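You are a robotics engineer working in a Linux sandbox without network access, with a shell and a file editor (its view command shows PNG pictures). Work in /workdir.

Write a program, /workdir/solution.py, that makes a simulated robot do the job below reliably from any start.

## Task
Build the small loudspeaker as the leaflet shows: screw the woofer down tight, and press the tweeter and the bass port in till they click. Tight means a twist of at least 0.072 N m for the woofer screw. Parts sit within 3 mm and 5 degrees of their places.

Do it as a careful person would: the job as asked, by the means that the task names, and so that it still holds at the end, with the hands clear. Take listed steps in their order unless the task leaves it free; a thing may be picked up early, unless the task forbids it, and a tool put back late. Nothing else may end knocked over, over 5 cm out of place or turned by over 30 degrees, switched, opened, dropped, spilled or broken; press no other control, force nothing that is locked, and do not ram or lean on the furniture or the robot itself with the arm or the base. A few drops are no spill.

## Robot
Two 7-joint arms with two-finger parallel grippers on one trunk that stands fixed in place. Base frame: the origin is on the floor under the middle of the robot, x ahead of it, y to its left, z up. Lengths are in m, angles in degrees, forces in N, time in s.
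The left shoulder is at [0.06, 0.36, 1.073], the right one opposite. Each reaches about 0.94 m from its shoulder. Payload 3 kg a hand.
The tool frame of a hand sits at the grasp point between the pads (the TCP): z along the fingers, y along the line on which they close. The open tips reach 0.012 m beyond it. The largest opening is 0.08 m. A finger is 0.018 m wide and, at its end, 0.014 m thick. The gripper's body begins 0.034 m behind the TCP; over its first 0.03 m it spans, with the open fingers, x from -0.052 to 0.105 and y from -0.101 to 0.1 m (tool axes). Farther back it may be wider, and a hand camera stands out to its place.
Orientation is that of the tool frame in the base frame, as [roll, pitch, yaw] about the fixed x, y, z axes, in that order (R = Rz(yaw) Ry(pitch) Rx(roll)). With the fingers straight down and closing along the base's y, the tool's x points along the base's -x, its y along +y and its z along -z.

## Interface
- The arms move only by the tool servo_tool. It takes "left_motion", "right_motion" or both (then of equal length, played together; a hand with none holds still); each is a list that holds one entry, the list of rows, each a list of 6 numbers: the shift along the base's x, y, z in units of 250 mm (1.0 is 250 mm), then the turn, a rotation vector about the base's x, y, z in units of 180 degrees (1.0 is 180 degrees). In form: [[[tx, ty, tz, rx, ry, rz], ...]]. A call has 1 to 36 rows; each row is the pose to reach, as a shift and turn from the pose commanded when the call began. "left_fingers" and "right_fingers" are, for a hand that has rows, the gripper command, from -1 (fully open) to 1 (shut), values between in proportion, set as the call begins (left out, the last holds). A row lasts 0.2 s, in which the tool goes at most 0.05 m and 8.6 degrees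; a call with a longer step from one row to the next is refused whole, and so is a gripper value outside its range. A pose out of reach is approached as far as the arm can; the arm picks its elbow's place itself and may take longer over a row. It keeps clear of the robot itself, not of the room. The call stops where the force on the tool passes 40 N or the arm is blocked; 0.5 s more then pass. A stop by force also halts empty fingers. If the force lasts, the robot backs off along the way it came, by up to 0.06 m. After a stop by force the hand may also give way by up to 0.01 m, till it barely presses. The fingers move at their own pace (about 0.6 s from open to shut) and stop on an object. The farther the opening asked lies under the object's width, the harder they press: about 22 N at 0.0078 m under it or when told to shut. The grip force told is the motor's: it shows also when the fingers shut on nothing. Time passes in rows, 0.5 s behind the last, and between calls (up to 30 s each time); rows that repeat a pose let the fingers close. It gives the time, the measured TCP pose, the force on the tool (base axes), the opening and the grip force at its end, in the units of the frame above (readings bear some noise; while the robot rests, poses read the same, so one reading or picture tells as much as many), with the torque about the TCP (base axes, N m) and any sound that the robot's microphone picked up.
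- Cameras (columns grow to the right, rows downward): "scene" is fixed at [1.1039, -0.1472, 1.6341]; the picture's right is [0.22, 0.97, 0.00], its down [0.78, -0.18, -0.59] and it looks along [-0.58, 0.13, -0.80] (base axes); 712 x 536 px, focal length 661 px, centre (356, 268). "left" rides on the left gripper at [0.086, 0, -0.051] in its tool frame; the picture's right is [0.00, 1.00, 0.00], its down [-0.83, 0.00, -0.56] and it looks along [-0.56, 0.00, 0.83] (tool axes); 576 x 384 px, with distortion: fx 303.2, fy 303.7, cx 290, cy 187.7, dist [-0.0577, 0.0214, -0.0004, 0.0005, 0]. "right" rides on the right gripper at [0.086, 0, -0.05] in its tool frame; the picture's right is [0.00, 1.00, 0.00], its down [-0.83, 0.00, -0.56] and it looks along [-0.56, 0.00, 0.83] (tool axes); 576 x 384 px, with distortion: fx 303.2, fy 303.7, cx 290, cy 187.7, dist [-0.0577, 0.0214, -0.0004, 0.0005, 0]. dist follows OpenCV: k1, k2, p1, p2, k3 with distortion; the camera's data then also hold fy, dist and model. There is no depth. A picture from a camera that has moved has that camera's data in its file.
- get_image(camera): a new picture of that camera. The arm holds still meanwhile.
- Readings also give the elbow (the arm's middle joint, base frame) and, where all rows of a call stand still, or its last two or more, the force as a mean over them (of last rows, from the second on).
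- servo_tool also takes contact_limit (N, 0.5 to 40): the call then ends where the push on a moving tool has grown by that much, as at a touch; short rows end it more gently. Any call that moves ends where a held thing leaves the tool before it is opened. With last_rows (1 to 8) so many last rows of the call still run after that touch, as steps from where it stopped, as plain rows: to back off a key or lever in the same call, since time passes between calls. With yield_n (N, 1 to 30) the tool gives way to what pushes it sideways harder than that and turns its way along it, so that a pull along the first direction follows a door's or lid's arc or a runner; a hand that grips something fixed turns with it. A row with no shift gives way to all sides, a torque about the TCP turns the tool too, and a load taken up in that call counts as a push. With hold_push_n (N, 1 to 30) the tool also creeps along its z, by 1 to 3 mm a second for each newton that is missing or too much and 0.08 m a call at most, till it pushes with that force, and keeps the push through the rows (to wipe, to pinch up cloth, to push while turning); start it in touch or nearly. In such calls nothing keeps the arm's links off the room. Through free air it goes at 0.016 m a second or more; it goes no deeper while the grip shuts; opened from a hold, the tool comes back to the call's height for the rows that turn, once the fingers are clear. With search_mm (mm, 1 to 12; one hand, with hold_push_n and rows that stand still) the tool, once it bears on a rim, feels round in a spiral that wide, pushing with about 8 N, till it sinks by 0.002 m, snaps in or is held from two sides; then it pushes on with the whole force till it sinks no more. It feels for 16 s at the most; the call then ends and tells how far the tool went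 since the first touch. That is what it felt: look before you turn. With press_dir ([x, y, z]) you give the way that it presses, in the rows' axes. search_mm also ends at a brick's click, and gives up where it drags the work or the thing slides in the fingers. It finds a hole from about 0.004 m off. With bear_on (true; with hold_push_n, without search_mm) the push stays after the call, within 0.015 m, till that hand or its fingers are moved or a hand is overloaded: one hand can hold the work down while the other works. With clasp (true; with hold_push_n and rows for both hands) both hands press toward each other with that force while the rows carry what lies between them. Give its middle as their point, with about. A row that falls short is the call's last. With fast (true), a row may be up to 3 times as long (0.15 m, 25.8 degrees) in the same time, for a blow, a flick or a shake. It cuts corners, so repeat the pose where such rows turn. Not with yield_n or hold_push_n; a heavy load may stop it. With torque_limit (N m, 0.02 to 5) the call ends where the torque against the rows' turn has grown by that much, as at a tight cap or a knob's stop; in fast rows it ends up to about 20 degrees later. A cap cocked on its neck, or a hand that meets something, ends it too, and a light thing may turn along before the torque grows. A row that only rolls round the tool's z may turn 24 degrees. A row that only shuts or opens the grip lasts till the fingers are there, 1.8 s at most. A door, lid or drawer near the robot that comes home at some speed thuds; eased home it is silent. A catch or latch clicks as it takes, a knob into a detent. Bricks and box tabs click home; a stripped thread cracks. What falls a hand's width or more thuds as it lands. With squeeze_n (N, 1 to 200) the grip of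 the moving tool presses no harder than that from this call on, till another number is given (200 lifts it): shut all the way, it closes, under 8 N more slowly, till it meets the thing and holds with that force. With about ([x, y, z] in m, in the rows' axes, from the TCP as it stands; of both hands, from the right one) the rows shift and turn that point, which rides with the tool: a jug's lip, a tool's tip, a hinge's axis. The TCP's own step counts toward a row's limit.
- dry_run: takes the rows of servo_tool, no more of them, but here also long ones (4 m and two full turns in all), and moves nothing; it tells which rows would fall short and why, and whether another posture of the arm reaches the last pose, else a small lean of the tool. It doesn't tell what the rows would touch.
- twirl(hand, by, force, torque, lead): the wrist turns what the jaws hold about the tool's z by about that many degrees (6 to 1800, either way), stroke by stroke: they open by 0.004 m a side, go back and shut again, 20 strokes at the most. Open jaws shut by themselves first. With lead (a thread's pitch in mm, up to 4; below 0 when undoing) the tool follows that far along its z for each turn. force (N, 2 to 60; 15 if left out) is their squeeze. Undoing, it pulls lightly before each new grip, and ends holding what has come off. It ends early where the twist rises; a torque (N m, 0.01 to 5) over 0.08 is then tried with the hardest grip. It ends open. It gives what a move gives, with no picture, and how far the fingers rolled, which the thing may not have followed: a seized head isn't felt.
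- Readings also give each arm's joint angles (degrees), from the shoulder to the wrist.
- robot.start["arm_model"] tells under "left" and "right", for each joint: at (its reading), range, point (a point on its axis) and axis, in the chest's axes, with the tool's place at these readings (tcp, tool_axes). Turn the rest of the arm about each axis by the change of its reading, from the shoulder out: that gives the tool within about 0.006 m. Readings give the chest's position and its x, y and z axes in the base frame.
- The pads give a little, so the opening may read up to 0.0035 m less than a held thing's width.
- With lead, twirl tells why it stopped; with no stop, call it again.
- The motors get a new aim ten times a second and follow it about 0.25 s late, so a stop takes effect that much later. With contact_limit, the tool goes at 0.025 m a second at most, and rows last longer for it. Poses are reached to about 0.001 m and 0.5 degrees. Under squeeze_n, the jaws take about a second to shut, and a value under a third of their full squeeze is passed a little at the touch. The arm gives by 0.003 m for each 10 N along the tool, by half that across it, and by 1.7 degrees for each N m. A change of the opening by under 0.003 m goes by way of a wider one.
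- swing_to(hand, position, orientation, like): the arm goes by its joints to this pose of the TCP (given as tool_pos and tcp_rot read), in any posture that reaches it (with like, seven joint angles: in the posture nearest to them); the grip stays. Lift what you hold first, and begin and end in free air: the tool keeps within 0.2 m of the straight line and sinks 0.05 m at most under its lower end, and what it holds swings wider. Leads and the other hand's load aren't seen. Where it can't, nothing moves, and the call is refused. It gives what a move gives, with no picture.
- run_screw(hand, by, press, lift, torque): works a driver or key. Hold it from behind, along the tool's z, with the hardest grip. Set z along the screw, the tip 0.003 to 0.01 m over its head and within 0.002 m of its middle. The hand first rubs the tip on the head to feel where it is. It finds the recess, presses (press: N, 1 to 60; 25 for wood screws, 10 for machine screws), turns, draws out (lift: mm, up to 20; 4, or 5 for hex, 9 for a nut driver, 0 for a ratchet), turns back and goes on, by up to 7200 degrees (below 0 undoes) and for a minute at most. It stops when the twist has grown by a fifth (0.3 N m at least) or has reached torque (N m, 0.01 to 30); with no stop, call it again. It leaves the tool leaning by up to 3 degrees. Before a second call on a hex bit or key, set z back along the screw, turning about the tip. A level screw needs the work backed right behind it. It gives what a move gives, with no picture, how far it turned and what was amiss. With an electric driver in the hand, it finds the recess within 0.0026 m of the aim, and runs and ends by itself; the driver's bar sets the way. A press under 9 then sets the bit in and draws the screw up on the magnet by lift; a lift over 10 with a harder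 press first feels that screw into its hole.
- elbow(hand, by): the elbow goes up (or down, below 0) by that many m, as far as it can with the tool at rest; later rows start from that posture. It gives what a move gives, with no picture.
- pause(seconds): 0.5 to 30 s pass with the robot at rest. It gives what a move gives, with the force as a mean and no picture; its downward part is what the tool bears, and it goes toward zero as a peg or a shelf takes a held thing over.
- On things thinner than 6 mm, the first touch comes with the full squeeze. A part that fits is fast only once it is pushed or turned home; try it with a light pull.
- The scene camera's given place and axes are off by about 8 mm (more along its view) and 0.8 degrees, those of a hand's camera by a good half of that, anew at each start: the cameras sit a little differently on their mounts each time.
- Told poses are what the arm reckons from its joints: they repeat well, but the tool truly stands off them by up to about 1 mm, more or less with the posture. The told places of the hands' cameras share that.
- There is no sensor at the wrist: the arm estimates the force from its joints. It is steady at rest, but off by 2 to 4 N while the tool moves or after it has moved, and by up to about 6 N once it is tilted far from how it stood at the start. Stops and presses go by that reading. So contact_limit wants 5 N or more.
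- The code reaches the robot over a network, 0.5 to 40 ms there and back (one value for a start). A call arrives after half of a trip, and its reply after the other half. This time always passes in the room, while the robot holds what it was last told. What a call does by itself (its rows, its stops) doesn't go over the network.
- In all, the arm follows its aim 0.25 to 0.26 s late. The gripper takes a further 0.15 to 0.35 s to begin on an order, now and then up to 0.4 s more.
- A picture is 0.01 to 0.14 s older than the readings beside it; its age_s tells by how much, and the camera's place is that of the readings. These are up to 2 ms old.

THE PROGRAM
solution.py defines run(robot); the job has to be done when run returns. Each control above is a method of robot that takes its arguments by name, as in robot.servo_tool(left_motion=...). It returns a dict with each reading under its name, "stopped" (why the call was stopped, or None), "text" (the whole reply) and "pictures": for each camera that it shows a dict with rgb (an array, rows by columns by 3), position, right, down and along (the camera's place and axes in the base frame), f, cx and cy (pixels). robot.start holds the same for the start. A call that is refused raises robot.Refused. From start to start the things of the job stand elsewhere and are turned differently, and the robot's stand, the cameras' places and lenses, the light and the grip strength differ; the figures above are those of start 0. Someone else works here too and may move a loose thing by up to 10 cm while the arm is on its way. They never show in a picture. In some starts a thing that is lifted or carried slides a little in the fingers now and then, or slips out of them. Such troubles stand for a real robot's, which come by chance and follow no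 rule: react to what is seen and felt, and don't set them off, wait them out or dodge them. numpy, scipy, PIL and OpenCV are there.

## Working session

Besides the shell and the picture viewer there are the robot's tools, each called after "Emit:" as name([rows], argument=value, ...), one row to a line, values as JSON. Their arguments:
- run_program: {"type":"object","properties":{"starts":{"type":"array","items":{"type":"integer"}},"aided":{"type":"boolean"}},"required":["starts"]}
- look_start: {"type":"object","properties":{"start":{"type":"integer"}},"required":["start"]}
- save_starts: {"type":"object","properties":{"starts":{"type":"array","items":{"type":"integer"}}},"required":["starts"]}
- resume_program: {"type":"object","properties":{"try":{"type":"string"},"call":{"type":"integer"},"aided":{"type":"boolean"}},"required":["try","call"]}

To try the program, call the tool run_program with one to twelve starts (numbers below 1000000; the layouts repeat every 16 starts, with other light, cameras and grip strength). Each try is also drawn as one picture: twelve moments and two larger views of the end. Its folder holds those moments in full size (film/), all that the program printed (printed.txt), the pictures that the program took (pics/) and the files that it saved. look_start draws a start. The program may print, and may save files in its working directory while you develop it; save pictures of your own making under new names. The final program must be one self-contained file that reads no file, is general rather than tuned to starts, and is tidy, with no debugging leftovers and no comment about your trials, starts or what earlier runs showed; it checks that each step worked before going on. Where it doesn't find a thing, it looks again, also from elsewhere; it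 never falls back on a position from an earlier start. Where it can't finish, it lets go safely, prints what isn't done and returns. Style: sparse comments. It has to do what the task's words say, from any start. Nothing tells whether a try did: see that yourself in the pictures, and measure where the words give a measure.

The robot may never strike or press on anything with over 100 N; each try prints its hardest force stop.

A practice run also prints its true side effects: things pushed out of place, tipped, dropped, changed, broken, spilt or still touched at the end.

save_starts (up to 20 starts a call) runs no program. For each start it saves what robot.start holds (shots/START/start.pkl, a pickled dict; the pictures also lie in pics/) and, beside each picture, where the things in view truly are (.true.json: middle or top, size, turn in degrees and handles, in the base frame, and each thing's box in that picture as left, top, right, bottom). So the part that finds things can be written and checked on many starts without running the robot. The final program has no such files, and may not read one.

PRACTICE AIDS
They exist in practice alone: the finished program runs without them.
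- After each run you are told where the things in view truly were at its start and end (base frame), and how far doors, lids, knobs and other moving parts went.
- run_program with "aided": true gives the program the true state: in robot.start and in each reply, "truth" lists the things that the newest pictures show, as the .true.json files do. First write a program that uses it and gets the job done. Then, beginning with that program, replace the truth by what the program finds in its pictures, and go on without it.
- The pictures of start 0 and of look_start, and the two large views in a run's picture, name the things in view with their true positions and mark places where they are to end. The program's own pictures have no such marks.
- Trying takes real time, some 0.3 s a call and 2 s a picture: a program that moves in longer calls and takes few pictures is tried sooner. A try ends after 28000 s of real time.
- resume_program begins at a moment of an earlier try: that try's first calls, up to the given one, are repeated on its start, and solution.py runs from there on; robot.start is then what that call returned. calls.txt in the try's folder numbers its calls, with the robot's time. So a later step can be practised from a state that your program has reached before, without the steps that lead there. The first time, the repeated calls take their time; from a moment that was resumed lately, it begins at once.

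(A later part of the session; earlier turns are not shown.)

```bash
cd /workdir && sed -n 308,486p src/f_job.py
```

```text
        return arm.load.upright

    def insert(self, arm, base, mouth, yaw, depth):
        """Lowers the foot of the held thing that deep into a hole of a base."""
        cross = np.array([(0, 1), (0, -1), (1, 0), (-1, 0)])
        for x, y in ((0, 0), *cross * 1.2, *SQUARE * 1.3, *cross * 2.5):
            self.aim(arm, base, mouth, yaw)
            rim = base.world(mouth)
            arm.sink(rim + turn(arm.pose[3]) @ [x * MM, y * MM, 2 * MM])
            if arm.feel(UP * (rim[2] - min(depth, 6 * MM) - arm.load.p[2])):
                if depth > 7 * MM:
                    arm.feel(UP * (rim[2] - depth - arm.load.p[2]), 3 * MM)
                if arm.load.p[2] < rim[2] - depth + min(depth / 3, 8 * MM) and self.still_upright(arm):
                    return
            arm.rise(rim[2] + 0.014 - arm.load.p[2])
        raise Trouble('the %s did not go in' % arm.held.kind)

    def free_spots(self, thing, things, keep_free=None, step=15):
        """Places on the table for a thing, nearest first, out of the way of other things and of some balls."""
        reach = span(450, step)
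        moves = grid(reach, reach, (0,)) * MM
        for move in moves[np.argsort(length(moves), kind='stable')]:
            goal = replace(thing, p=thing.p + move)
            if self.bench.room(goal.p[None]) > 0.035:
                outline = goal.outline()
                if clearance(outline, things) > 0.015 and self.bench.room(outline[::4]) > 0.015 \
                        and (keep_free is None or clearance(keep_free, [goal]) > 0.015):
                    yield goal

    def handy_spot(self, thing, things, keep_free=None):
        """The nearest free place from which a thing can be taken again."""
        spots = itertools.islice(self.free_spots(thing, things, keep_free), 40)
        return next((spot for spot in spots if self.ways_to_take(spot, things)), None)

    def roomy_spots(self, thing, things):
        """Some free places for a thing, those far from all that is tall first."""
        spots = list(self.free_spots(thing, things, step=25))
        tall = [other for other in things if other.bounds()[1][2] > TABLE + 0.04]
        costs = [0.05 * length(spot.p - thing.p) - clearance(np.array([[*centre(spot)[:2], TABLE + 0.055, 0]]), tall, 0.12)
                 for spot in spots]
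        return [spots[i] for i in np.argsort(costs)[:40]]

    def set_down(self, arm, goals, tilt_limits=(12, 101, 181)):
        """Sets the held part on the table, as upright as the hand can, at the first of some places that suits."""
        poses = np.vstack([placings(arm.held, arm.pose, 0 * UP, range(0, 360, 15)),
                           grid((0,), (0,), (0,), range(0, 360, 15), range(-40, 51, 5), (0,))])
        tilts = np.degrees(np.arccos(np.clip(axes(poses)[:, 2] @ arm.held.R[:, 2], -1, 1)))
        for most, goal in itertools.product(tilt_limits, goals):
            if self.put_down(arm, lowered(arm.held, poses[tilts < most], goal.p), tilts[tilts < most]):
                return
        raise NoWay('no way to set the %s down' % arm.held.kind)

    def put_down(self, arm, poses, costs):
        """Leaves the held part on the table in the best of some poses; tells whether any of them suited."""
        poses = self.choose_release(arm, shifted(poses, UP * MM), costs)
        if not poses or not self.reach(arm, shifted(poses[0], UP * 0.014)):
            return False
        arm.feel(-UP * (0.03 if arm.held.kind == 'screw' else 0.0155), 2 * MM)
        held, width, thing = arm.held, arm.opening, self.release(arm)
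        if not thing.upright:
            self.bench.doubts.append((0, thing))
            self.clear_doubts()
            return True
        thing = Thing(thing.kind, np.r_[thing.p[:2], TABLE], turn(thing.yaw))
        try:
            self.bench.locate([arm.view()], thing)
        except Trouble:
            arm.take_back(held, width)
            raise
        self.bench.things.append(thing)
        return True

    def lay_out(self, thing):
        """Shifts a fallen part to where it can be taken properly; tells whether there was a way to."""
        grip = LOOSE_GRIPS.get(thing.kind)
        if thing.upright or not grip or not self.ways_to_take(thing, grip=grip):
            return False
        arm = self.take(thing, grip)
        # Closing the fingers has turned it square to them.
        skew = (arm.pose[3] - heading(thing) + 90) % 180 - 90
        arm.held = spun(arm.load, skew - 90 * round(skew / 110)).within(*arm.frame)
        thing, things = arm.load, self.bench.obstacles()
        thing.p[2] += TABLE - thing.surface()[:, 2].min()
        tips = span(20, 5)
        for spot in self.roomy_spots(thing, things):
            for angle in (0, 30, -30, 60, -60, 90, -90, 120, -120, 150, -150, 180):
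                if self.ways_to_take(spun(spot, angle), things):
                    poses = arm.pose + grid((0,), (0,), (0,), (angle,), tips, (0,))
                    poses = lowered(arm.held, poses, np.r_[centre(spot)[:2], TABLE], hand_balls(arm.opening))
                    if self.put_down(arm, poses, np.abs(tips) / 5):
                        return True
        raise NoWay('no free place for the %s' % thing.kind)

    def drag(self, base, goal):
        """Slides the cabinet along by the wall of a hole, or the stand by the driver in it."""
        train = self.bench.train(base)
        arm = self.grasp(train[-1], grip_for(train[-1]), lambda: self.ways_to_drag(base, goal))
        places = self.bench.slid(base, goal)
        start, end = (arm.unwound(placings(arm.held, arm.pose, handle.p, [handle.yaw])[0])
                      for handle in (train[-1], places[-1]))
        try:
            arm.move(*towing(base, goal, start, end) if base.kind == 'stand' else [end], step=4 * MM)
        finally:
            if arm.held:
                self.release(arm)
        for thing, place in zip(train, places):
            thing.p, thing.R = place.p, place.R
        self.bench.locate([arm.view()], base)

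    def reaches(self, target, grip, fixed):
        """Balls of hand and arm in the ways to take a thing that only the fixed things leave, and their costs."""
        poses, costs = grasps(target, grip)
        hands = posed(hand_balls(grip.opening * MM)[::4], poses)
        usable = np.flatnonzero((clearance(hands, fixed) > SAFE + 3 * MM) & (clearance(hands, [self.bench.table]) > MM))
        usable = usable[::len(usable) // 600 + 1]
        bodies, totals = [np.zeros((0, hands.shape[1] + len(FOREARM) + 4, 4))], [np.zeros(0)]
        for arm in self.arms if len(usable) else ():
            own = arm.unwound(poses[usable])
            total = costs[usable] + arm.strain(own, fixed)
            body = np.hstack([hands[usable], arm.chain.balls(arm.chain.solve(own, arm.joints, arm.pose)[0])])
            bodies.append(body[np.isfinite(total)])
            totals.append(total[np.isfinite(total)])
        return np.vstack(bodies), np.concatenate(totals)

    def room_plans(self, target, grip, base, loose):
        """Ways to get at a thing: their cost, where a heavy base goes, what else must go and what must stay free."""
        bench = self.bench
        fixed = bench.obstacles(target, *loose, *bench.train(base))
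        bodies, costs = self.reaches(target, grip, fixed)
        if not len(costs):
            return
        in_way = np.array([clearance(bodies, [thing]) < SAFE + 3 * MM for thing in loose], bool).reshape(-1, len(costs))
        gaps = [(thing, min(0.01, clearance(base.outline(), [thing]) - MM)) for thing in fixed + [target]]
        reach, angles = range(-90, 91, 15), (0, -12, 12, -24, 24) if base.kind == 'cabinet' else (0,)
        for move in grid(reach, reach, angles) if base.kind == 'stand' or TWEETER not in bench.filled else np.zeros((1, 3)):
            place = Thing(base.kind, base.p + move * [MM, MM, 0], turn(move[2]) @ base.R) if move.any() else base
            swept = sweep(base, place)
            hit, cost = in_way, np.where(in_way.any(0), costs, np.inf)
            if move.any():
                # Once the driving has begun, the cabinet is not moved so far that it would have to go back.
                if bench.fast and base.kind == 'cabinet' and displacement(place, self.homes.get('cabinet', base)) > 0.85:
                    continue
                if any(clearance(swept, [thing]) < least for thing, least in gaps) \
                        or bench.room(place.outline()[::4]) < 0.003:
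                    continue
                hit = in_way | np.array([clearance(swept, [thing]) < 0.012 for thing in loose], bool)[:, None]
                cost = costs + 2 + length(move * [1, 1, 3]) / 40
            cost = cost + 1.5 * hit.sum(0)
            cost[clearance(bodies, bench.slid(base, place)) < SAFE + 6 * MM] = np.inf
            for i in np.argsort(cost)[:1 if move.any() else 30:3]:
                if np.isfinite(cost[i]):
                    movers = [thing for thing, gone in zip(loose, hit[:, i]) if gone]
                    yield cost[i], base, place, movers, np.vstack([bodies[i], swept])

    def make_room(self, target, grip):
        """Moves what keeps the hands from a thing; tells whether there was a way to."""
        bench = self.bench
        loose = [thing for thing in bench.things if thing.kind in ('port', 'tweeter')
                 and thing is not target and thing.upright and self.ways_to_take(thing)]
        plans = [sorted(self.room_plans(target, grip, base, loose), key=lambda plan: plan[0])[:25]
                 for base in bench.things if base.kind in HEAVY and bench.train(base)[-1].kind in GRIPS]
        for _, base, place, movers, keep_free in sorted(sum(plans, []), key=lambda plan: plan[0]):
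            things, goals = bench.obstacles(*movers, *bench.train(base)) + bench.slid(base, place), []
            for thing in movers:
                goals.append(self.handy_spot(thing, things + bench.slid(base, base), keep_free))
                if goals[-1] is None:
                    break
                things.append(goals[-1])
            else:
                if self.ways_to_take(target, things, grip=grip) \
                        and (movers if place is base else self.ways_to_drag(base, place)):
                    for thing, goal in zip(movers, goals):
                        self.set_down(self.take(thing), [goal])
                    if place is not base:
                        self.homes.setdefault(base.kind, replace(base))
                        self.drag(base, place)
                    return True
        return False
```

```bash
cd /workdir && cat src/e_arm.py src/b_planning.py
```

```text
# ---------------------------------------------------------------- the arms

PARKED = {'left': [0.50, 0.31, 1.29], 'right': [0.48, -0.38, 1.20]}


class Arm:
    def __init__(self, robot, side, readings):
        self.robot, self.side, self.readings = robot, side, readings
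        self.sign = 1 if side == 'left' else -1
        self.chain = Chain(robot.start['arm_model'][side], np.array(robot.start['chest position']))
        self.home = np.r_[PARKED[side], 0, 0, 0]
        self.mount = np.zeros(6)
        self.held = self.pinch = None
        self.yaw = self.clicks = 0
        self.clings = False

    def read(self, name):
        return np.array(self.readings['%s_%s' % (self.side, name)], float)

    @property
    def pose(self):
        R = Rotation.from_euler('xyz', self.read('tcp_rot'), degrees=True).as_matrix()
        angles = Rotation.from_matrix(R @ DOWN).as_euler('ZYX', degrees=True)
        return self.unwound(np.r_[self.read('tool_pos'), angles])

    @property
    def joints(self):
        return np.radians(self.read('joint angles'))

    def unwound(self, poses):
        """The same poses with the yaw near the last one commanded, or else inside the wrist's range."""
        poses = np.array(poses, float)
        low = -180 - 85 * self.sign
        change = (poses[..., 3] - self.yaw + 180) % 360 - 180
        poses[..., 3] = np.where(np.abs(change) < 30, self.yaw + change, (poses[..., 3] - low) % 360 + low)
        return poses

    def strain(self, poses, things):
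        """How awkward each pose is; infinite where it is out of reach or the arm would touch."""
        q, reached = self.chain.solve(poses, self.joints, self.pose)
        twisted = reached & (np.abs(q[:, 4]) > np.radians(70))
        if twisted.any():
            reached[twisted] = self.chain.solve(shifted(poses[twisted], UP * 0.25), q[twisted], poses[twisted])[1]
        spare = np.degrees(np.minimum(q - self.chain.limits[:, 0], self.chain.limits[:, 1] - q)).min(1)
        gap = clearance(self.chain.balls(q), things, 0.03)
        cost = np.maximum(0, [12 - spare, *([[50], [22]] - np.degrees(q.T[[3, 5]]))]).T @ [1 / 8, 1 / 8, 1 / 5]
        cost += (0.03 - gap) / 0.015
        cost += (q[:, 2] / 0.9) ** 2 + np.maximum(0, 0.1 - self.sign * poses[:, 1]) * 2 + 0.3 * (self.sign > 0)
        return np.where(reached & (gap > SAFE), cost, np.inf)

    @property
    def opening(self):
        return float(self.read('grip_width'))

    @property
    def frame(self):
        pose = self.pose
        return pose[:3], axes(pose)

    @property
    def load(self):
        """What the hand holds, in the base frame."""
        return self.held.carried(*self.frame)

    @property
    def lean(self):
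        """How far the top of the held thing is tipped toward the camera."""
        return np.degrees(np.arctan2(self.held.R[0, 2], -self.held.R[2, 2]))

    def balls(self):
        return np.vstack([hand_balls(self.opening)] + ([as_balls(self.held.surface())] if self.held else []))

    def servo(self, poses, opening=None, **options):
        start, poses = self.pose, np.atleast_2d(poses)
        turns = turn_between(axes(start), axes(poses)) / 180
        options[self.side + '_motion'] = [np.c_[(poses[:, :3] - start[:3]) / 0.25, turns].tolist()]
        if opening is not None:
            options[self.side + '_fingers'] = float(np.clip(1 - opening / 0.04, -1, 1))
        reply = self.robot.servo_tool(**options)
        self.readings.update(reply)
        self.yaw = poses[-1, 3]
        self.clicks += 'snap' in reply['text']
        stopped = reply['stopped'] or ''
        if self.held and (self.opening < 0.8 * MM or 'left the tool' in stopped):
            kind, self.held = self.held.kind, None
            self.servo([self.pose] * 3, self.opening + 0.01)
            raise Trouble('the %s left the fingers' % kind)
        if 'was blocked' in stopped:
            raise Trouble('the %s arm was blocked' % self.side)
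        return stopped

    def move(self, *corners, step=0.04, opening=None):
        rows, last = [], self.pose
        for corner in corners:
            if length(corner - last) > 1e-4:
                rows += [*between(last, corner, step, 6.3), corner]
            last = corner
        rows = rows[:-1] or [last]
        for first in range(0, len(rows), 26):
            stopped = self.servo(rows[first:first + 26], opening)
            if stopped:
                raise Trouble('the %s arm was stopped: %s' % (self.side, stopped))
        if length(self.pose[:3] - last[:3]) > 6 * MM or length(turn_between(axes(self.pose), axes(last))) > 4:
            raise NoWay('the %s arm fell short' % self.side)

    def swing_home(self):
        """Goes by its joints to the parking place, in the plainest posture; tells whether it could."""
        plain = self.chain.solve(self.home[None], np.radians([0, -10, 0, 110, 0, 80, 0]), self.home)[0][0]
        try:
            reply = self.robot.swing_to(hand=self.side, position=self.home[:3].tolist(), orientation=[180, 0, 180],
                                        like=np.degrees(plain).tolist())
        except self.robot.Refused:
            return False
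        self.readings.update(reply)
        return True

    def retreat(self, things):
        """Leaves an awkward posture: up as far as the elbow has room, then home, if need be with the hand levelled."""
        way = between(self.pose, shifted(self.pose, UP * max(0, 1.2 - self.pose[2])), 0.015)
        room = clearance(self.chain.balls(self.chain.solve(way, self.joints, self.pose)[0]), things) > 0
        self.servo(way[:max(1, np.argmin([*(room | (way[:, 2] < 1.05)), False]))])
        if not self.swing_home():
            self.servo(np.linspace(self.pose, self.pose * [1, 1, 1, 0.8, 0, 0], 21)[1:])
            self.swing_home()

    def rise(self, by, step=0.015):
        self.servo(between(self.pose, shifted(self.pose, UP * by), step))

    def sink(self, spot, stages=3):
        """Brings the foot of the held thing down to a spot in steps, each taking up the last one's error."""
        for z in np.linspace(self.load.p[2], spot[2], stages + 1)[1:]:
            error = np.r_[spot[:2], z] - self.load.p
            if length(error[:2]) < 0.3 * MM:
                error[:2] = 0
            self.servo(between(self.pose, shifted(self.pose, error), 4 * MM))

    def feel(self, by, step=1.2 * MM, limit=7.0):
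        """Shifts the hand downward until something is in the way; tells whether it got all the way."""
        goal = self.pose[:3] + by
        for _ in range(6):
            start = self.pose
            stopped = self.servo(between(start, shifted(start, by), max(step, length(by) / 34)), contact_limit=limit)
            by = UP * (goal[2] - self.pose[2])
            if -by[2] < (0.5 if stopped else 1.8) * MM:
                return True
            if not stopped or 'passed its limit' in stopped or start[2] - self.pose[2] < 0.4 * MM:
                break
        return False

    def gauge(self, spot):
        """Touches a level spot with the held thing's foot, which tells how far along the line of sight that is.

        Tells whether the thing is held about as thought."""
        self.sink(spot + UP * 4 * MM, 1)
        touched = not self.feel(-UP * 10 * MM)
        sight = self.held.p - EYE
        shift = sight * (spot[2] - self.load.p[2]) / (self.frame[1] @ sight)[2]
        self.rise(0.016)
        if touched and length(shift) < 6 * MM:
            self.held.p, self.pinch = self.held.p + shift, self.pinch + shift
            return True
        return False

    def fingers(self, opening):
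        for _ in range(3):
            before = self.opening
            self.servo([self.pose] * 5, opening, squeeze_n=200)
            if abs(self.opening - opening) < MM or opening == 0 and self.read('grasp_force') > 12 \
                    and abs(self.opening - before) < 0.5 * MM:
                break

    def take_back(self, held, width):
        """Grips a screw again if it has clung to a pad."""
        if held.kind == 'screw':
            self.fingers(0)
            self.clings = abs(self.opening - width) < 2.5 * MM
            self.held = held if self.clings else None

    def view(self, masked=False):
        """A new picture; masked leaves out the held thing like the fingers."""
        picture = self.robot.get_image(camera=self.side)['pictures'][self.side]
        p, R = self.frame
        fingers = [Thing('finger', p + R[:, 1] * side * self.opening / 2, R * [side, side, 1]) for side in (-1, 1)]
        return View(picture, self.mount, fingers + ([self.load] if masked and self.held else []))

    def see_gripped(self, view, others):
        """Finds how closing the fingers has moved a thing."""
        p, R = self.frame
        share, seen = refine(self.load, [view], others, spread_of(0.6, 0.4, 0.1, 0.7, 1, 2), (p + R @ self.pinch, R))
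        if share > LIKELY:
            self.held = seen.within(p, R)

    def see_held(self, view, others):
        """Finds how a thing has slid or tipped in the fingers."""
        p, R = self.frame
        fit = (refit_screw if self.held.kind == 'screw' else refit)(self.load, [view], others, (p + R @ self.pinch, R))
        if fit[0] < FAINT:
            raise Trouble('the %s does not show in the fingers' % self.held.kind)
        self.held = fit[1].within(p, R)


# ---------------------------------------------------------------- planning

@dataclass
class Grip:
    """Where the fingers take a kind of thing (mm) and how far the hand may lean (degrees)."""
    point: tuple
    width: float
    opening: float
    depths: tuple
    pitch: float
    across: tuple = ()
    along: tuple = (0,)
    skew: float = 0


GRIPS = {
    'woofer': Grip((0, 0, 42), 58, 76, (8.5,), 0),
    'tweeter': Grip((0, 0, 20), 42, 58, (6,), 30),
    'port': Grip((0, 0, 62), 36, 50, (3,), 30),
    'screw': Grip((0, 0, 18), 8.5, 19, (5.5, 8), 50, (), (0, -3.5, 3.5)),
    'driver': Grip((0, 0, 194), 42, 64, (0,), 0, (0, 90)),
    'cabinet': Grip((0, 89.7, 94), 20.5, 30, (3,), 20, (0,)),
}
SIDE_GRIPS = {
    'woofer': Grip((0, 0, 35.5), 74, 80, (2, 5), 50, (0,)),
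    'tweeter': Grip((0, 0, 20), 42, 58, (4, 7), 50, (0,), (0, -3, 3)),
    'port': Grip((0, 0, 62), 36, 50, (3, 6), 50, (0,), (0, -3, 3)),
    'screw': Grip((0, 0, 18), 8.5, 19, (10, 11, 12), 15, (0,), (0, -3, 3)),
    'driver': Grip((0, 0, 175), 42, 64, (0,), 45, (0,)),
}
TAIL_GRIPS = {
    'woofer': Grip((0, 0, 4), 44, 62, (3, 6), 50),
    'tweeter': Grip((0, 0, 5), 29.6, 46, (6,), 50),
    'port': Grip((0, 0, 8), 25.2, 42, (3,), 50),
    'screw': Grip((0, 0, 4), 4.8, 16, (6,), 50),
}
# For only shifting a fallen part, at whatever angle; its width is then not known.
LOOSE_GRIPS = {
    'woofer': Grip((0, 0, 30), 0, 80, (4, 12), 50, (), (0, -10, 10)),
    'tweeter': Grip((0, 0, 16), 0, 64, (2, 6), 50),
    'port': Grip((0, 0, 31), 0, 80, (2, 8), 50, (), (0, -14, 14)),
    'screw': Grip((0, 0, 12), 0, 32, (9, 10.5), 40, (), (0, -3, 3, -6, 6)),
}
# A last resort, since a screw that is gripped askew shifts in the fingers.
SKEW_GRIP = replace(GRIPS['screw'], skew=24)
SAFE = 4 * MM
HOVER = np.array([0, 0, 0.03])
EYE = np.array([0.086, 0.0, -0.05])


def grip_for(thing):
    grips = GRIPS if thing.upright else SIDE_GRIPS if thing.tilt < 130 else TAIL_GRIPS
    if thing.kind not in grips:
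        raise NoWay('the %s has fallen over' % thing.kind)
    return grips[thing.kind]


def effort(poses):
    return (poses[:, 4] / 40) ** 2 + (poses[:, 5] / 16) ** 2


def heading(thing):
    return thing.yaw if thing.upright else np.degrees(np.arctan2(thing.R[1, 2], thing.R[0, 2]))


def grasps(thing, grip):
    """Poses from which the fingers can close on a thing, and what speaks against each."""
    pitches = [p for p in range(-40, 51, 5) if abs(p) <= grip.pitch]
    rolls = [r for r in range(-24, 25, 8) if abs(r) <= grip.skew]
    yaws = [a + b for a in grip.across for b in (0, 180)] or range(0, 360, 10)
    along, depth, yaw, pitch, roll = grid(grip.along, grip.depths, yaws, pitches, rolls).T
    poses = np.c_[np.tile(thing.world(np.array(grip.point) * MM), (len(yaw), 1)), yaw + heading(thing), pitch, roll]
    R = axes(poses)
    poses = shifted(poses, -(R[:, :, 0] * along[:, None] + R[:, :, 2] * depth[:, None]) * MM)
    costs = effort(poses) + 0.2 * (depth - grip.depths[0]) + np.abs(along) / max(*grip.along, 1)
    if thing.upright:
        panel_hidden = thing.kind == 'driver' and np.abs(np.sin(np.radians(yaw)))
        # A head that lies level with the groove across the pads may stick in it.
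        grooved = (thing.kind == 'screw') & (np.abs(pitch) < 12) & (depth < 7)
        return poses, costs + 1.5 * panel_hidden + 8 * grooved + np.maximum(0, -pitch) / 60
    gap = clearance(posed(hand_balls((grip.width or grip.opening) * MM), poses), [thing])
    if not grip.width:
        head_off = np.abs(((thing.world(UP * 0.018) - poses[:, :3]) * R[:, :, 0]).sum(1)) * (thing.kind == 'screw')
        fits = (gap > 2.5 * MM) & (head_off < 6.5 * MM)
        costs += 2 * np.abs(np.sin(np.radians(2 * yaw))) + np.abs(np.sin(np.radians(yaw)))
    else:
        lean = np.degrees(np.arccos(np.clip(-R[:, :, 2] @ thing.R[:, 2], -1, 1)))
        # A screw can be turned in the fingers later, most easily if it points away from the camera.
        most = 180 if thing.tilt > 130 else np.where(yaw > 90, 83, 67) if thing.kind == 'screw' else 62
        fits, costs = (gap > -MM) & (lean < most), costs + (np.abs(pitch) if thing.kind == 'screw' else lean) / 6
    return poses[fits], costs[fits]


def choose(arms, poses, costs, balls, things, grounds, watch=None, hover=HOVER, count=1):
    """The best of the poses that an arm reaches without touching anything: (arm, pose) pairs.

    The hand may come closer to the grounds. The camera must see the point to watch from where it hovers."""
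    order = np.argsort(costs, kind='stable')
    found = []
    screens = [thing for thing in things + grounds
               if watch is not None and (thing.kind not in TAIL_GRIPS or thing.distance(watch[None]) > 3 * MM)]
    for start in range(0, len(order), 400):
        chunk = order[start:start + 400]
        if len(found) >= count and costs[chunk[0]] > found[count - 1][0]:
            break
        for sparse in (7, 1):
            placed = posed(balls[::sparse], poses[chunk])
            gap = np.minimum(clearance(placed, things, 0.012), clearance(placed, grounds) + 2.5 * MM)
            chunk, gap = chunk[gap >= SAFE], gap[gap >= SAFE]
            if not len(chunk):
                break
        if len(chunk) and watch is not None:
            eyes = posed(as_balls(EYE[None]), shifted(poses[chunk], hover))[:, 0, :3]
            seen = clearance(as_balls(np.linspace(watch, eyes, 24, axis=1)), screens) > 3 * MM
            chunk, gap = chunk[seen], gap[seen]
        for arm in arms if len(chunk) else ():
            own = arm.unwound(poses[chunk])
            strain = arm.strain(own, things + grounds)
            total = costs[chunk] + (0.012 - gap) / (3 * MM) + strain + np.abs(own[:, 3] - arm.pose[3]) / 600
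            found += [(t, arm, pose) for t, pose in zip(total, own) if np.isfinite(t)]
        found.sort(key=lambda entry: entry[0])
    return [entry[1:] for entry in found[:count]]


def between(a, b, step=0.01, degrees=4.0):
    count = int(max(length(b[:3] - a[:3]) / step, length(b[3:] - a[3:]) / degrees)) + 1
    return np.linspace(a, b, count + 1)[1:]


def route(arm, goal, balls, things):
    """Corners of the lowest free way to a pose: straight up, across, straight down."""
    start = arm.pose
    middle = (start + goal) / 2
    toward = arm.chain.points[0] - middle[:3]
    detours = [[], [shifted(middle, toward * [0.2, 0.2, 0]) * [1, 1, 1, 1, 0, 0]],
               [shifted(start, toward * [0.25, 0.25, 0])], [shifted(goal, toward * [0.25, 0.25, 0])]]
    for detour in detours:
        for height in np.arange(min(start[2], goal[2], 1.25), 1.26, 0.015):
            corners = [np.r_[c[:2], max(c[2], height), c[3:]] for c in (start, *detour, goal)]
            way = np.vstack([between(a, b) for a, b in zip(corners, corners[1:])])
            if clearance(posed(balls, way), things).min() < 0.012:
                continue
            if np.isfinite(arm.strain(np.vstack([corners, way[::3]]), things)).all():
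                return corners + [goal]
    raise NoWay('no free way for the %s arm' % arm.side)


def placings(held, pose, spot, yaws):
    """Tool poses that stand a held thing upright on a spot, turned to each of the yaws."""
    thing = held.carried(pose[:3], axes(pose))
    lean = np.cross(thing.R[:, 2], UP)
    level = Rotation.from_rotvec(lean / max(length(lean), 1e-9) * np.radians(thing.tilt)).as_matrix()
    upright = replace(thing, R=level @ thing.R)
    R = np.array([turn(yaw - upright.yaw) @ level @ axes(pose) for yaw in yaws])
    return np.c_[spot - R @ held.p, Rotation.from_matrix(R @ DOWN).as_euler('ZYX', degrees=True)]


def lowered(held, poses, spot, hand=np.zeros((0, 4))):
    """The same tool poses, shifted till a held thing is over a spot and it or the hand rests on its level."""
    poses = poses * [0, 0, 0, 1, 1, 1]
    points = posed(as_balls(held.surface()), poses)
    balls = np.hstack([points, posed(hand, poses)])
    middles = (points.min(1) + points.max(1))[:, :2] / 2
    return shifted(poses, spot - np.c_[middles, (balls[..., 2] - balls[..., 3]).min(1)])


def viewing(target, distance, yaw, pitch):
    """Tool poses that aim the hand's camera at a point from a distance."""
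    distance, yaw, pitch = np.broadcast_arrays(*np.atleast_1d(distance, yaw, pitch))
    poses = np.c_[np.broadcast_to(target, (len(yaw), 3)), yaw, pitch, 0 * yaw]
    offsets = EYE + np.outer(distance, [-0.56, 0, 0.83])
    return shifted(poses, -np.einsum('nij,nj->ni', axes(poses), offsets))
```

```bash
cd /workdir && cat src/d2_fitting.py && cat dev/harness.py dev/lg.sh dev/show.py dev/loc1.py
```

```text
# ---------------------------------------------------------------- fitting models to pictures

REACH = np.arange(-12, 13)
SURE, FAIR, LIKELY, FAINT = 0.45, 0.35, 0.28, 0.23


class View:
    """A picture of a hand's camera; mount is the shared estimate of how that camera sits off its told place."""

    def __init__(self, picture, mount, fingers):
        self.mount, self.fingers = mount, fingers
        self.told = np.array(picture['position'], float)
        self.told_axes = Rotation.from_matrix(np.array([picture[key] for key in ('right', 'down', 'along')]).T)
        self.focal = np.array([picture['f'], picture.get('fy', picture['f'])])
        self.middle = np.array([picture['cx'], picture['cy']])
        self.lens = picture.get('dist', np.zeros(5))
        self.rgb = cv2.GaussianBlur(picture['rgb'].astype(np.float32), (0, 0), 0.7)
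        self.grey = self.rgb.mean(2)
        self.size = np.array(self.grey.shape[::-1])
        self.level = cv2.GaussianBlur(self.grey, (0, 0), 4) + 10
        self.slopes = np.dstack([cv2.Scharr(channel, -1, *way) / 32 for way in ((1, 0), (0, 1))
                                 for channel in (self.grey, self.rgb[..., 0] - self.rgb[..., 2])])
        speck = cv2.cornerMinEigenVal(np.log(self.grey + 10), 5)
        warmth = (self.rgb[..., 0] - self.rgb[..., 2]) / (self.grey + 20)
        self.tones = np.dstack([np.log(self.grey + 10), warmth, np.sqrt(speck.clip(0))])
        self.settle()

    def settle(self):
        self.eye = self.told + self.told_axes.apply(self.mount[:3])
        self.axes = (self.told_axes * Rotation.from_rotvec(self.mount[3:])).as_matrix()

    def pixels(self, points):
        x, y, z = np.moveaxis((points - self.eye) @ self.axes, -1, 0)
        x, y = x / z.clip(MM), y / z.clip(MM)
        r = np.minimum(x * x + y * y, 4)
        k1, k2, p1, p2, k3 = self.lens
        scale = 1 + r * (k1 + r * (k2 + r * k3)) + 2 * p1 * y + 2 * p2 * x
        return np.stack([x * scale + p2 * r, y * scale + p1 * r], -1) * self.focal + self.middle

    def shows(self, pixels, margin=3):
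        return ((pixels > margin) & (pixels < self.size - 1 - margin)).all(-1)

    def mask(self, things, level=TABLE):
        """Nil where the fingers show, or parts of the things that rise above a level; one elsewhere."""
        mask = np.ones(self.grey.shape, np.float32)
        for thing in things + self.fingers:
            for solid in SOLIDS[thing.kind]:
                points = thing.world(solid.surface())
                points = points[((points - self.eye) @ self.axes)[:, 2] > 0.25 * length(points - self.eye)]
                if len(points) and points[:, 2].max() > level + 4 * MM:
                    cv2.fillConvexPoly(mask, cv2.convexHull(np.int32(self.pixels(points).round())), 0)
        return cv2.erode(mask, np.ones((7, 7)))

    def cast(self, things, rays):
        """Depth, paint and a number for the face that each ray meets first."""
        depths, paints, faces = np.full(len(rays), np.inf), np.full(len(rays), GREY), np.full(len(rays), -1)
        for number, thing in enumerate(things + self.fingers):
            look = LOOKS[thing.kind]
            to = centre(thing) - self.eye
            near = np.flatnonzero(to @ to - (rays @ to) ** 2 < look.radius ** 2)
            if len(near):
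                depth, face = look.cast((self.eye - thing.p) @ thing.R, rays[near] @ thing.R)
                first = depth < depths[near]
                near, face = near[first], face[first]
                depths[near], paints[near], faces[near] = depth[first], look.paints[face], face + 100 * number
        return depths, paints, faces


def sample(image, pixels):
    return cv2.remap(image, pixels.astype(np.float32), None, cv2.INTER_LINEAR)


class Edges:
    """The edges that a thing should show in a view, among other things."""

    def __init__(self, view, thing, others, every=1):
        points, ways = LOOKS[thing.kind].contours((view.eye - thing.p) @ thing.R)
        points, ways = thing.world(points[::every]), ways[::every] @ thing.R.T
        keep = view.shows(view.pixels(points))
        points, ways = points[keep], ways[keep]
        far = length(points - view.eye)
        rays = (points - view.eye) / far[:, None]
        aside = np.cross(ways, rays)
        aside /= length(aside)[:, None]
        depths, paints, faces = (part.reshape(2, -1) for part in view.cast(
            [thing, *others], np.vstack([rays - 4e-4 * aside, rays + 4e-4 * aside])))
        metal = (paints == METAL).any(0)
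        contrast = (COLOURS[paints[1]] - COLOURS[paints[0]]) * [1, 1.5]
        keep = (np.where(metal, faces[0] != faces[1], length(contrast) > 0.2) & (paints != FINGER).all(0)
                & (np.abs(depths.min(0) - far) < 4 * MM))
        self.view, self.points, self.metal = view, points[keep], metal[keep]
        self.contrast = contrast[keep] / length(contrast[keep])[:, None].clip(1e-9)
        self.at = view.pixels(self.points)
        self.rates = (view.pixels(self.points[:, None] + 1e-5 * np.eye(3)) - self.at[:, None]) / 1e-5
        across = np.einsum('nk,nkj->nj', ways[keep], self.rates)[:, ::-1] * [1, -1]
        sign = np.sign(np.einsum('nk,nkj,nj->n', aside[keep], self.rates, across))
        self.across = across * (sign / length(across))[:, None]

    def __len__(self):
        return len(self.points)

    def answers(self, pixels):
        """How clearly the picture shows each edge at some pixels (edges, pixels, 2)."""
        slopes = sample(self.view.slopes, pixels) / sample(self.view.level, self.at[:, None]).clip(10)[..., None]
        u, v = self.across.T[..., None, None].astype(np.float32)
        across, along = slopes[..., :2] * u + slopes[..., 2:] * v, slopes[..., :2] * v - slopes[..., 2:] * u
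        contrast = np.where(self.metal[:, None], [1, 0], self.contrast)[:, None]
        across, along = (across * contrast).sum(2), (along * contrast).sum(2)
        return np.where(self.metal[:, None], np.abs(across), across) - 0.7 * np.abs(along)

    def peaks(self):
        """Where (px) and how clearly the picture has edges like these nearby."""
        answers = self.answers(self.at[:, None] + REACH[:, None] * self.across[:, None])
        before, at, after = answers[:, :-2], answers[:, 1:-1], answers[:, 2:]
        peak = (at > before) & (at >= after)
        return REACH[1:-1] + peak * 0.5 * (after - before) / (2 * at - before - after).clip(1e-9), peak * clearness(at)

    def pulls(self, p, R):
        """Pixels that the edges move for a shift along and a turn about the axes of a frame, and for a swelling."""
        pull = np.einsum('nkj,nj->nk', self.rates, self.across)
        return np.c_[pull @ R, np.cross(self.points - p, pull) @ R, ((self.points - p) * pull).sum(1)]


def clearness(answers):
    square = answers.clip(0) ** 2
    return square / (square + 0.04 ** 2)


def settle(pulls, offsets, strengths, spread, start, widths):
    """The change that best lays edges on their peaks, given its expected spread round start; and each edge's match."""
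    change = np.zeros(len(spread))
    scaled = pulls * spread
    for width in widths:
        shares = strengths * np.exp(-0.5 * ((offsets - (pulls @ change)[:, None]) / width) ** 2)
        shares /= shares.sum(1, keepdims=True) + 0.1
        weights = 0.2 / max(width, 1) ** 2
        change = start + spread * np.linalg.solve(
            scaled.T @ (scaled * shares.sum(1)[:, None]) * weights + np.eye(len(spread)),
            scaled.T @ (shares * (offsets - (pulls @ start)[:, None])).sum(1) * weights)
    return change, (strengths * np.exp(-0.5 * (offsets - (pulls @ change)[:, None]) ** 2)).max(1)


def nudged(thing, change, p, R):
    spin = Rotation.from_rotvec(R @ change[3:]).as_matrix()
    return Thing(thing.kind, p + R @ change[:3] + spin @ (thing.p - p), spin @ thing.R)


def spread_of(*mm_and_degrees):
    return np.array(mm_and_degrees) * np.repeat([MM, np.pi / 180], 3)


def refine(thing, views, others, spread, frame=None, width=3):
    """The pose near a thing's that fits the views best, and the share of its edges that show there.

    Its size is left a little free, since the model's own errors would else be taken for distance."""
    look = LOOKS[thing.kind]
    p, R = frame or (centre(thing), np.eye(3))
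    total = np.zeros(6)
    for widths in (np.geomspace(width, 1.2, 8), np.geomspace(1.5, 0.8, 4)):
        edges = [each for each in (Edges(view, nudged(thing, total, p, R), others) for view in views) if len(each)]
        if not edges:
            return 0.0, thing
        offsets, strengths = np.concatenate([each.peaks() for each in edges], 1)
        change, match = settle(np.vstack([each.pulls(p + R @ total[:3], R) for each in edges]), offsets, strengths,
                               np.r_[spread, 0.4 * MM / look.radius], np.r_[-total, 0], widths)
        total += change[:6]
    return match.sum() / (len(match) + 10), nudged(thing, total, p, R)


def slide(thing, views, others, changes, frame=None, every=1):
    """The best of some small changes of a thing's pose, and the share of its edges that show there."""
    p, R = frame or (thing.p, np.eye(3))
    total, count = np.zeros(len(changes)), 10
    for view in views:
        edges = Edges(view, thing, others, every)
        if len(edges):
            moves = np.concatenate([np.tile(R.T, (len(edges), 1, 1)), np.cross(R.T, (edges.points - p)[:, None])], 1)
            total += clearness(edges.answers(edges.at[:, None] + changes @ (moves @ edges.rates))).sum(0)
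            count += len(edges)
    return total.max() / count, nudged(thing, changes[total.argmax()], p, R)


def changes_of(x=(0,), y=(0,), z=(0,), roll=(0,), pitch=(0,), yaw=(0,)):
    return spread_of(1, 1, 1, 1, 1, 1) * grid(x, y, z, roll, pitch, yaw)


def span(reach, step=1.0):
    return np.arange(-round(reach / step), round(reach / step) + 1) * step


def best(fits, margin=0.0):
    """The best of some (share, thing) pairs; the first has a lead."""
    fits = list(fits)
    return fits[np.argmax([share + margin * (i == 0) for i, (share, _) in enumerate(fits)])]


def track(thing, views, others, spread, changes, frame=None):
    """Fits a thing where it is expected, or after one of the changes if that is clearly better."""
    starts = thing, slide(thing, views, others, changes, frame, 1 + len(LOOKS[thing.kind].edges) // 300)[1]
    return best([refine(start, views, others, spread, frame) for start in starts], 0.06)


def pitched(thing, angle, frame):
    return nudged(thing, spread_of(0, 0, 0, 0, angle, 0), *frame)


def refit(thing, views, others, frame):
    """Fits a held thing anew; frame is the tool's, moved to where the pads pinch it."""
    step = np.degrees(0.6 * MM / max(length(thing.p - frame[0]), 0.02))
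    spread = spread_of(1, 0.5, 2, 2, 2, 1)
    changes = changes_of(z=range(-2, 6), roll=span(4 * step, step), pitch=span(max(6 * step, 4), step))
    fit = track(thing, views, others, spread, changes, frame)
    if fit[0] > (SURE if thing.kind == 'driver' else 0.55):
        return fit
    changes = changes_of(x=span(4.5, 1.5), z=np.arange(-3, 13, 1.5), pitch=span(5, 2 * step))
    return best([fit] + [track(pitched(thing, angle, frame), views, others, spread, changes, frame)
                         for angle in span(30, 10)], 0.1)


def refit_screw(screw, views, others, frame):
    """A screw has few edges, so every tilt is tried; it counts less the farther it is from the last."""
    shifts = dict(y=span(0.5, 0.5), z=np.arange(-3, 6, 0.4))
    starts = [screw, slide(screw, views, others, changes_of(**shifts), frame)[1]] + [
        slide(pitched(screw, angle, frame), views, others, changes_of(roll=span(12, 3), **shifts), frame)[1]
        for angle in span(90, 6)]
    fits = [refine(start, views, others, spread_of(0.4, 0.4, 0.5, 1, 1, 1), frame, 2) for start in starts]
    return max(fits, key=lambda fit: fit[0] - min(0.006 * length(turn_between(screw.R, fit[1].R)), 0.1)
               - 0.01 * length(fit[1].within(screw.p, screw.R).p) / MM)


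def fit_mount(mount, cabinet, views, others, reach):
    """Fits a camera's mount to its views of the cabinet, which may be off by reach (mm)."""
    spread = np.r_[spread_of(20, 20, 0, 0, 0, 5), spread_of(4, 4, 8, 0.5, 0.5, 0.5)]
    start = np.r_[np.zeros(6), -mount]
    shifts = changes_of(span(reach, reach / 4), span(reach, reach / 4), span(reach, reach / 2))
    rows, misses = [np.eye(12)], [np.zeros(12)]
    for view in views:
        view.settle()
        seen = slide(cabinet, [view], others, shifts, every=3)[1]
        share, seen = refine(seen, [view], others, spread_of(5, 5, 5, 0.5, 0.5, 2))
        if share > SURE:
            edges = Edges(view, seen, others)
            miss = ((edges.at - view.pixels(cabinet.world((edges.points - seen.p) @ seen.R))) * edges.across).sum(1)
            pulls = np.c_[edges.pulls(cabinet.p, np.eye(3))[:, :6], -edges.pulls(view.eye, view.axes)[:, :6]]
            rows.append(0.15 * pulls * spread)
            misses.append(0.15 * (miss - pulls @ start))
    mount += (start + spread * np.linalg.lstsq(np.vstack(rows), np.concatenate(misses), rcond=None)[0])[6:]
    for view in views:
        view.settle()


import pickle, sys, traceback, copy
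np.set_printoptions(precision=1, suppress=True, linewidth=200)
KIND={'loudspeaker cabinet':'cabinet','woofer':'woofer','tweeter':'tweeter','bass port':'port','woofer screw':'screw','yellow screwdriver block':'stand','woofer screw block':'block','electric cross screwdriver':'driver'}
MID={'cabinet':.05,'woofer':.023,'tweeter':.0125,'port':.0325,'screw':.01,'stand':.035,'block':.012,'driver':.153}
class Recorder:
    def __init__(s,robot): s._r=robot; s.start=robot.start; s.Refused=robot.Refused; s.n=0; s.k=0; s.job=None; s.truth=[]
    def __getattr__(s,name):
        f=getattr(s._r,name)
        def call(**kw):
            o=f(**kw); s.k+=1; s.truth=o.get('truth') or s.truth
            fr=sys._getframe(1); names=[]
            while fr and fr.f_code.co_name not in('run','advance'): names.append(fr.f_code.co_name); fr=fr.f_back
            tag='<'.join(n for n in names if n not in('servo','view','build','<lambda>','wrapped','attempt','go','view_among'))
            extra=[x[:150] for x in o['text'].split('\n') if x.startswith(('heard','stopped','row','left hand','right hand')) or 'short' in x]
            extra=['touch' if 'as much as was asked' in x else x for x in extra]
            side=kw.get('hand') or ('left' if 'left_motion' in kw else 'right')
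            if name=='get_image':
                s.n+=1; j=s.job
                pickle.dump({'pic':o['pictures'][kw['camera']],'side':kw['camera'],'tag':tag,'call':s.k,'last':{k:v for k,v in {**j.readings,**o}.items() if k not in('pictures','arm_model')},'state':state(j)},open('p%03d.pkl'%s.n,'wb'))
                LOG.write('%d pic %d %s %s\n'%(s.k,s.n,kw['camera'],tag))
            else: LOG.write('%d t%s %s %s %s %s w%s F%s q%s %s\n'%(s.k,o['t'],side[0],tag,o[side+'_tool_pos'],o[side+'_tcp_rot'],o[side+'_grip_width'],o[side+'_wrist_force'],[round(x) for x in o[side+'_joint angles']],extra or ''))
            if set(extra)-{'touch','heard: snap'}: print('  call',s.k,tag[:30],[x[:90] for x in extra])
            LOG.flush()
            return o
        return call
def flat(t): return t and (t.kind,t.p.copy(),t.R.copy())
def state(j):
    b=j.bench; ix=lambda S:sorted(SEATS.index(x) for x in S)
    return dict(things=[flat(t) for t in b.things],filled=ix(b.filled),fast=ix(b.fast),tried=ix(j.tried),corners=b.corners,floor=b.floor,held=[flat(a.held) for a in j.arms],pinch=[a.pinch for a in j.arms],
        mounts=[a.mount.copy() for a in j.arms],homes={k:flat(t) for k,t in j.homes.items()},flags={k:getattr(j,k) for k in('calibrated','failures','mapped','checked','checks')})
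def restore(j,d):
    b=j.bench; T=lambda t:t and Thing(*t); b.things=[T(t) for t in d['things']]; b.corners,b.floor=d['corners'],d['floor']
    b.filled,b.fast,j.tried=({SEATS[i] for i in d[k]} for k in('filled','fast','tried')); j.homes={k:T(t) for k,t in d['homes'].items()}
    for a,h,p,m in zip(j.arms,d['held'],d['pinch'],d['mounts']): a.held,a.pinch=T(h),p; a.mount[:]=m
    for k,v in d['flags'].items(): setattr(j,k,v)
def err(t):
    c=[x for x in REC.truth if KIND.get(x['name'])==t.kind]
    if not c: return '%s at %s tilt %.0f'%(t.kind,t.p*1000,t.tilt)
    m=t.world([0,0,MID[t.kind]]); x=min(c,key=lambda x:length(np.array(x['centre'])-m)); per={'woofer':90,'driver':180}.get(t.kind,180)
    return '%s err %s yaw %.1f tilt %.1f/%s'%(t.kind,(m-x['centre'])*1000,(t.yaw-x['yaw']+per/2)%per-per/2,t.tilt,x.get('tilt',0))
def note(*a): LOG.write('   # '+' '.join(map(str,a))+'\n'); LOG.flush()
def spy(owner,name,after):
    f=getattr(owner,name) if owner else globals()[name]
    def wrapped(*a,**k):
        try: r=f(*a,**k)
        except Exception as e: note(name,'raised',repr(e),'last share %.2f'%SH[0]); raise
        after(r,*a); return r
    if owner: setattr(owner,name,wrapped)
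    else: globals()[name]=wrapped
SH=[0]
def keep(r,*a): SH[0]=r[0]
def setup(robot):
    global LOG,REC
    LOG=open('log.txt','w'); REC=Recorder(robot); job=REC.job=Job(REC)
    spy(None,'refine',keep); spy(None,'track',keep)
    spy(Bench,'locate',lambda r,b,v,t,*h:note('locate %.2f'%SH[0],err(t)))
    spy(Arm,'see_gripped',lambda r,a,*x:note('gripped %.2f'%SH[0],err(a.load),'hand',a.pose[3:]))
    spy(Arm,'see_held',lambda r,a,*x:note('held %.2f'%SH[0],err(a.load)))
    spy(Bench,'in_seat',lambda r,b,s,v:note('in_seat %.2f'%r[0],err(r[1]),'off',(r[1].p-b.rider(s).p)*1000,'%.1f'%r[1].within(b.rider(s).p,b.rider(s).R).yaw))
    spy(Bench,'map_parts',lambda r,b,*a:note('map',[(t.kind,(t.p[:2]*1000).round().tolist()) for t in b.things],'doubts',[(round(s,2),t.kind,(t.p*1000).round().tolist(),round(t.tilt)) for s,t in b.doubts]))
    spy(Bench,'search_part',lambda r,b,k,v,*a:note('search',k,len(v),[(round(s,2),(t.p*1000).round().tolist(),round(t.tilt)) for s,t in r[:6]]))
    g0=Arm.gauge
    def gauge(a,spot):
        b=a.held.p.copy(); r=g0(a,spot); note('gauge %.1f'%((a.held.p-b)@(b-EYE)/length(b-EYE)*1000),r); return r
    Arm.gauge=gauge
    spy(Handler,'way_to_place',lambda r,*a:note('place',r))
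    spy(Job,'run_down',lambda r,j,a,h:note('run_down',r,'sunk %.1f'%((h[2]-a.load.p[2])*1000)))
    def attempt(self,action,*a):
        try: action(*a); return True
        except Exception as e:
            print('Setback:',repr(e),'call',REC.k,'pic',REC.n,[f.name for f in traceback.extract_tb(e.__traceback__) if f.name not in('wrapped','<lambda>')][2:]); note('SETBACK',repr(e),traceback.format_exc() if not isinstance(e,Trouble) else '')
            if globals().get('STOP_AFTER') is not None and self.failures>=STOP_AFTER: self.failures=99
            return False
    Job.attempt=attempt
    return job
def run(robot):
    job=setup(robot); job.build(); print('calls',REC.k,'t',job.readings['t'])
def resumed(robot,run,pic):
    d=pickle.load(open('/workdir/runs/%s/p%03d.pkl'%(run,pic),'rb')); n=int(run.split('start')[1])
    st=pickle.load(open('/workdir/shots/%d/start.pkl'%(n%16),'rb'))
    for k in('arm_model','chest position'): robot.start.setdefault(k,st[k])
    job=setup(robot); job.readings.update(robot.pause(seconds=.5)); restore(job,d['state']); return job
#!/bin/bash
# lg.sh run from to [extra grep -v pattern]: compact log between calls
awk -v a=$2 -v b=$3 '{ if ($1 ~ /^[0-9]+$/) k=$1; if (k>=a && k<=b) print }' /workdir/runs/$1/log.txt | grep -v "view_about\|close_views\|sink<\|# search\|# map" | grep -v "${4:-NOTHING}" | sed 's/np.float64//g; s/<follow_route//; s/<fetch<fit//; s/<spoilt//; s/ t[0-9.]* / /; s/ F\[[^]]*\]//; s/<travel//; s/<insert<fit//; s/, /,/g' | cut -c1-${W:-150}
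from vis import *
# usage: show.py run n1 n2 ... : crop round the held thing / a kind
def mkview(d):
    st=d['state']; i=['right','left'].index(d['side'])
    return view(d,{d['side']:st['mounts'][i]}),i
def held_of(d,i):
    h=d['state']['held'][i]
    if not h: return None
    p,R,w=tool(d); return S.Thing(*h).carried(p,R)
def true_screw(d,near):
    c=[x for x in d['last']['truth'] if x['name']=='woofer screw']
    return min(c,key=lambda x:np.linalg.norm(np.array(x['centre'])-near)) if c else None
if __name__=='__main__':
    run=sys.argv[1]; ims=[]
    for n in map(int,sys.argv[2:]):
        d=pk(run,n); v,i=mkview(d); h=held_of(d,i); p,R,w=tool(d)
        c=v.pixels((h.world([0,0,.01]) if h else p+R[:,2]*.035)[None])[0].astype(int)
        im=d['pic']['rgb'][max(c[1]-45,0):c[1]+45,c[0]-45:c[0]+45][::-1,::-1,::-1]
        im=cv2.resize(np.uint8(255*(im/255.)**.7),None,fx=4,fy=4,interpolation=cv2.INTER_CUBIC)
        cv2.putText(im,str(n),(5,20),0,.6,(0,255,255),1); ims.append(cv2.resize(im,(300,300)))
        print(n,d['tag'],true_screw(d,p))
    while len(ims)%4: ims.append(np.zeros_like(ims[0]))
    cv2.imwrite('/tmp/show.png',np.vstack([np.hstack(ims[i:i+4]) for i in range(0,len(ims),4)]))
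from l1 import *
def vw(j,d):
    arm=j.arms[d['side']=='left']; arm.robot=type('R',(),{'get_image':staticmethod(lambda camera:{'pictures':{camera:d['pic']}})}); return arm.view()
if __name__=='__main__':
  for run,n in(('071_start126',42),('071_start133',47),('071_start133',92),('071_start127',47),('071_start127',40),('068_start104',60)):
    j,d=job_of(run,n); st=j.bench.one('stand'); y0=st.yaw; t0=time.time()
    try: j.bench.locate([vw(j,d)],st); r='ok'
    except S.Trouble as e: r=e
    t=[(x['centre'],x['yaw']) for x in d['last']['truth'] if x['name']=='yellow screwdriver block']
    print(run,n,r,round(y0),'->',(st.p*1000).round(),round(st.yaw),t,'%.1fs'%(time.time()-t0))
```

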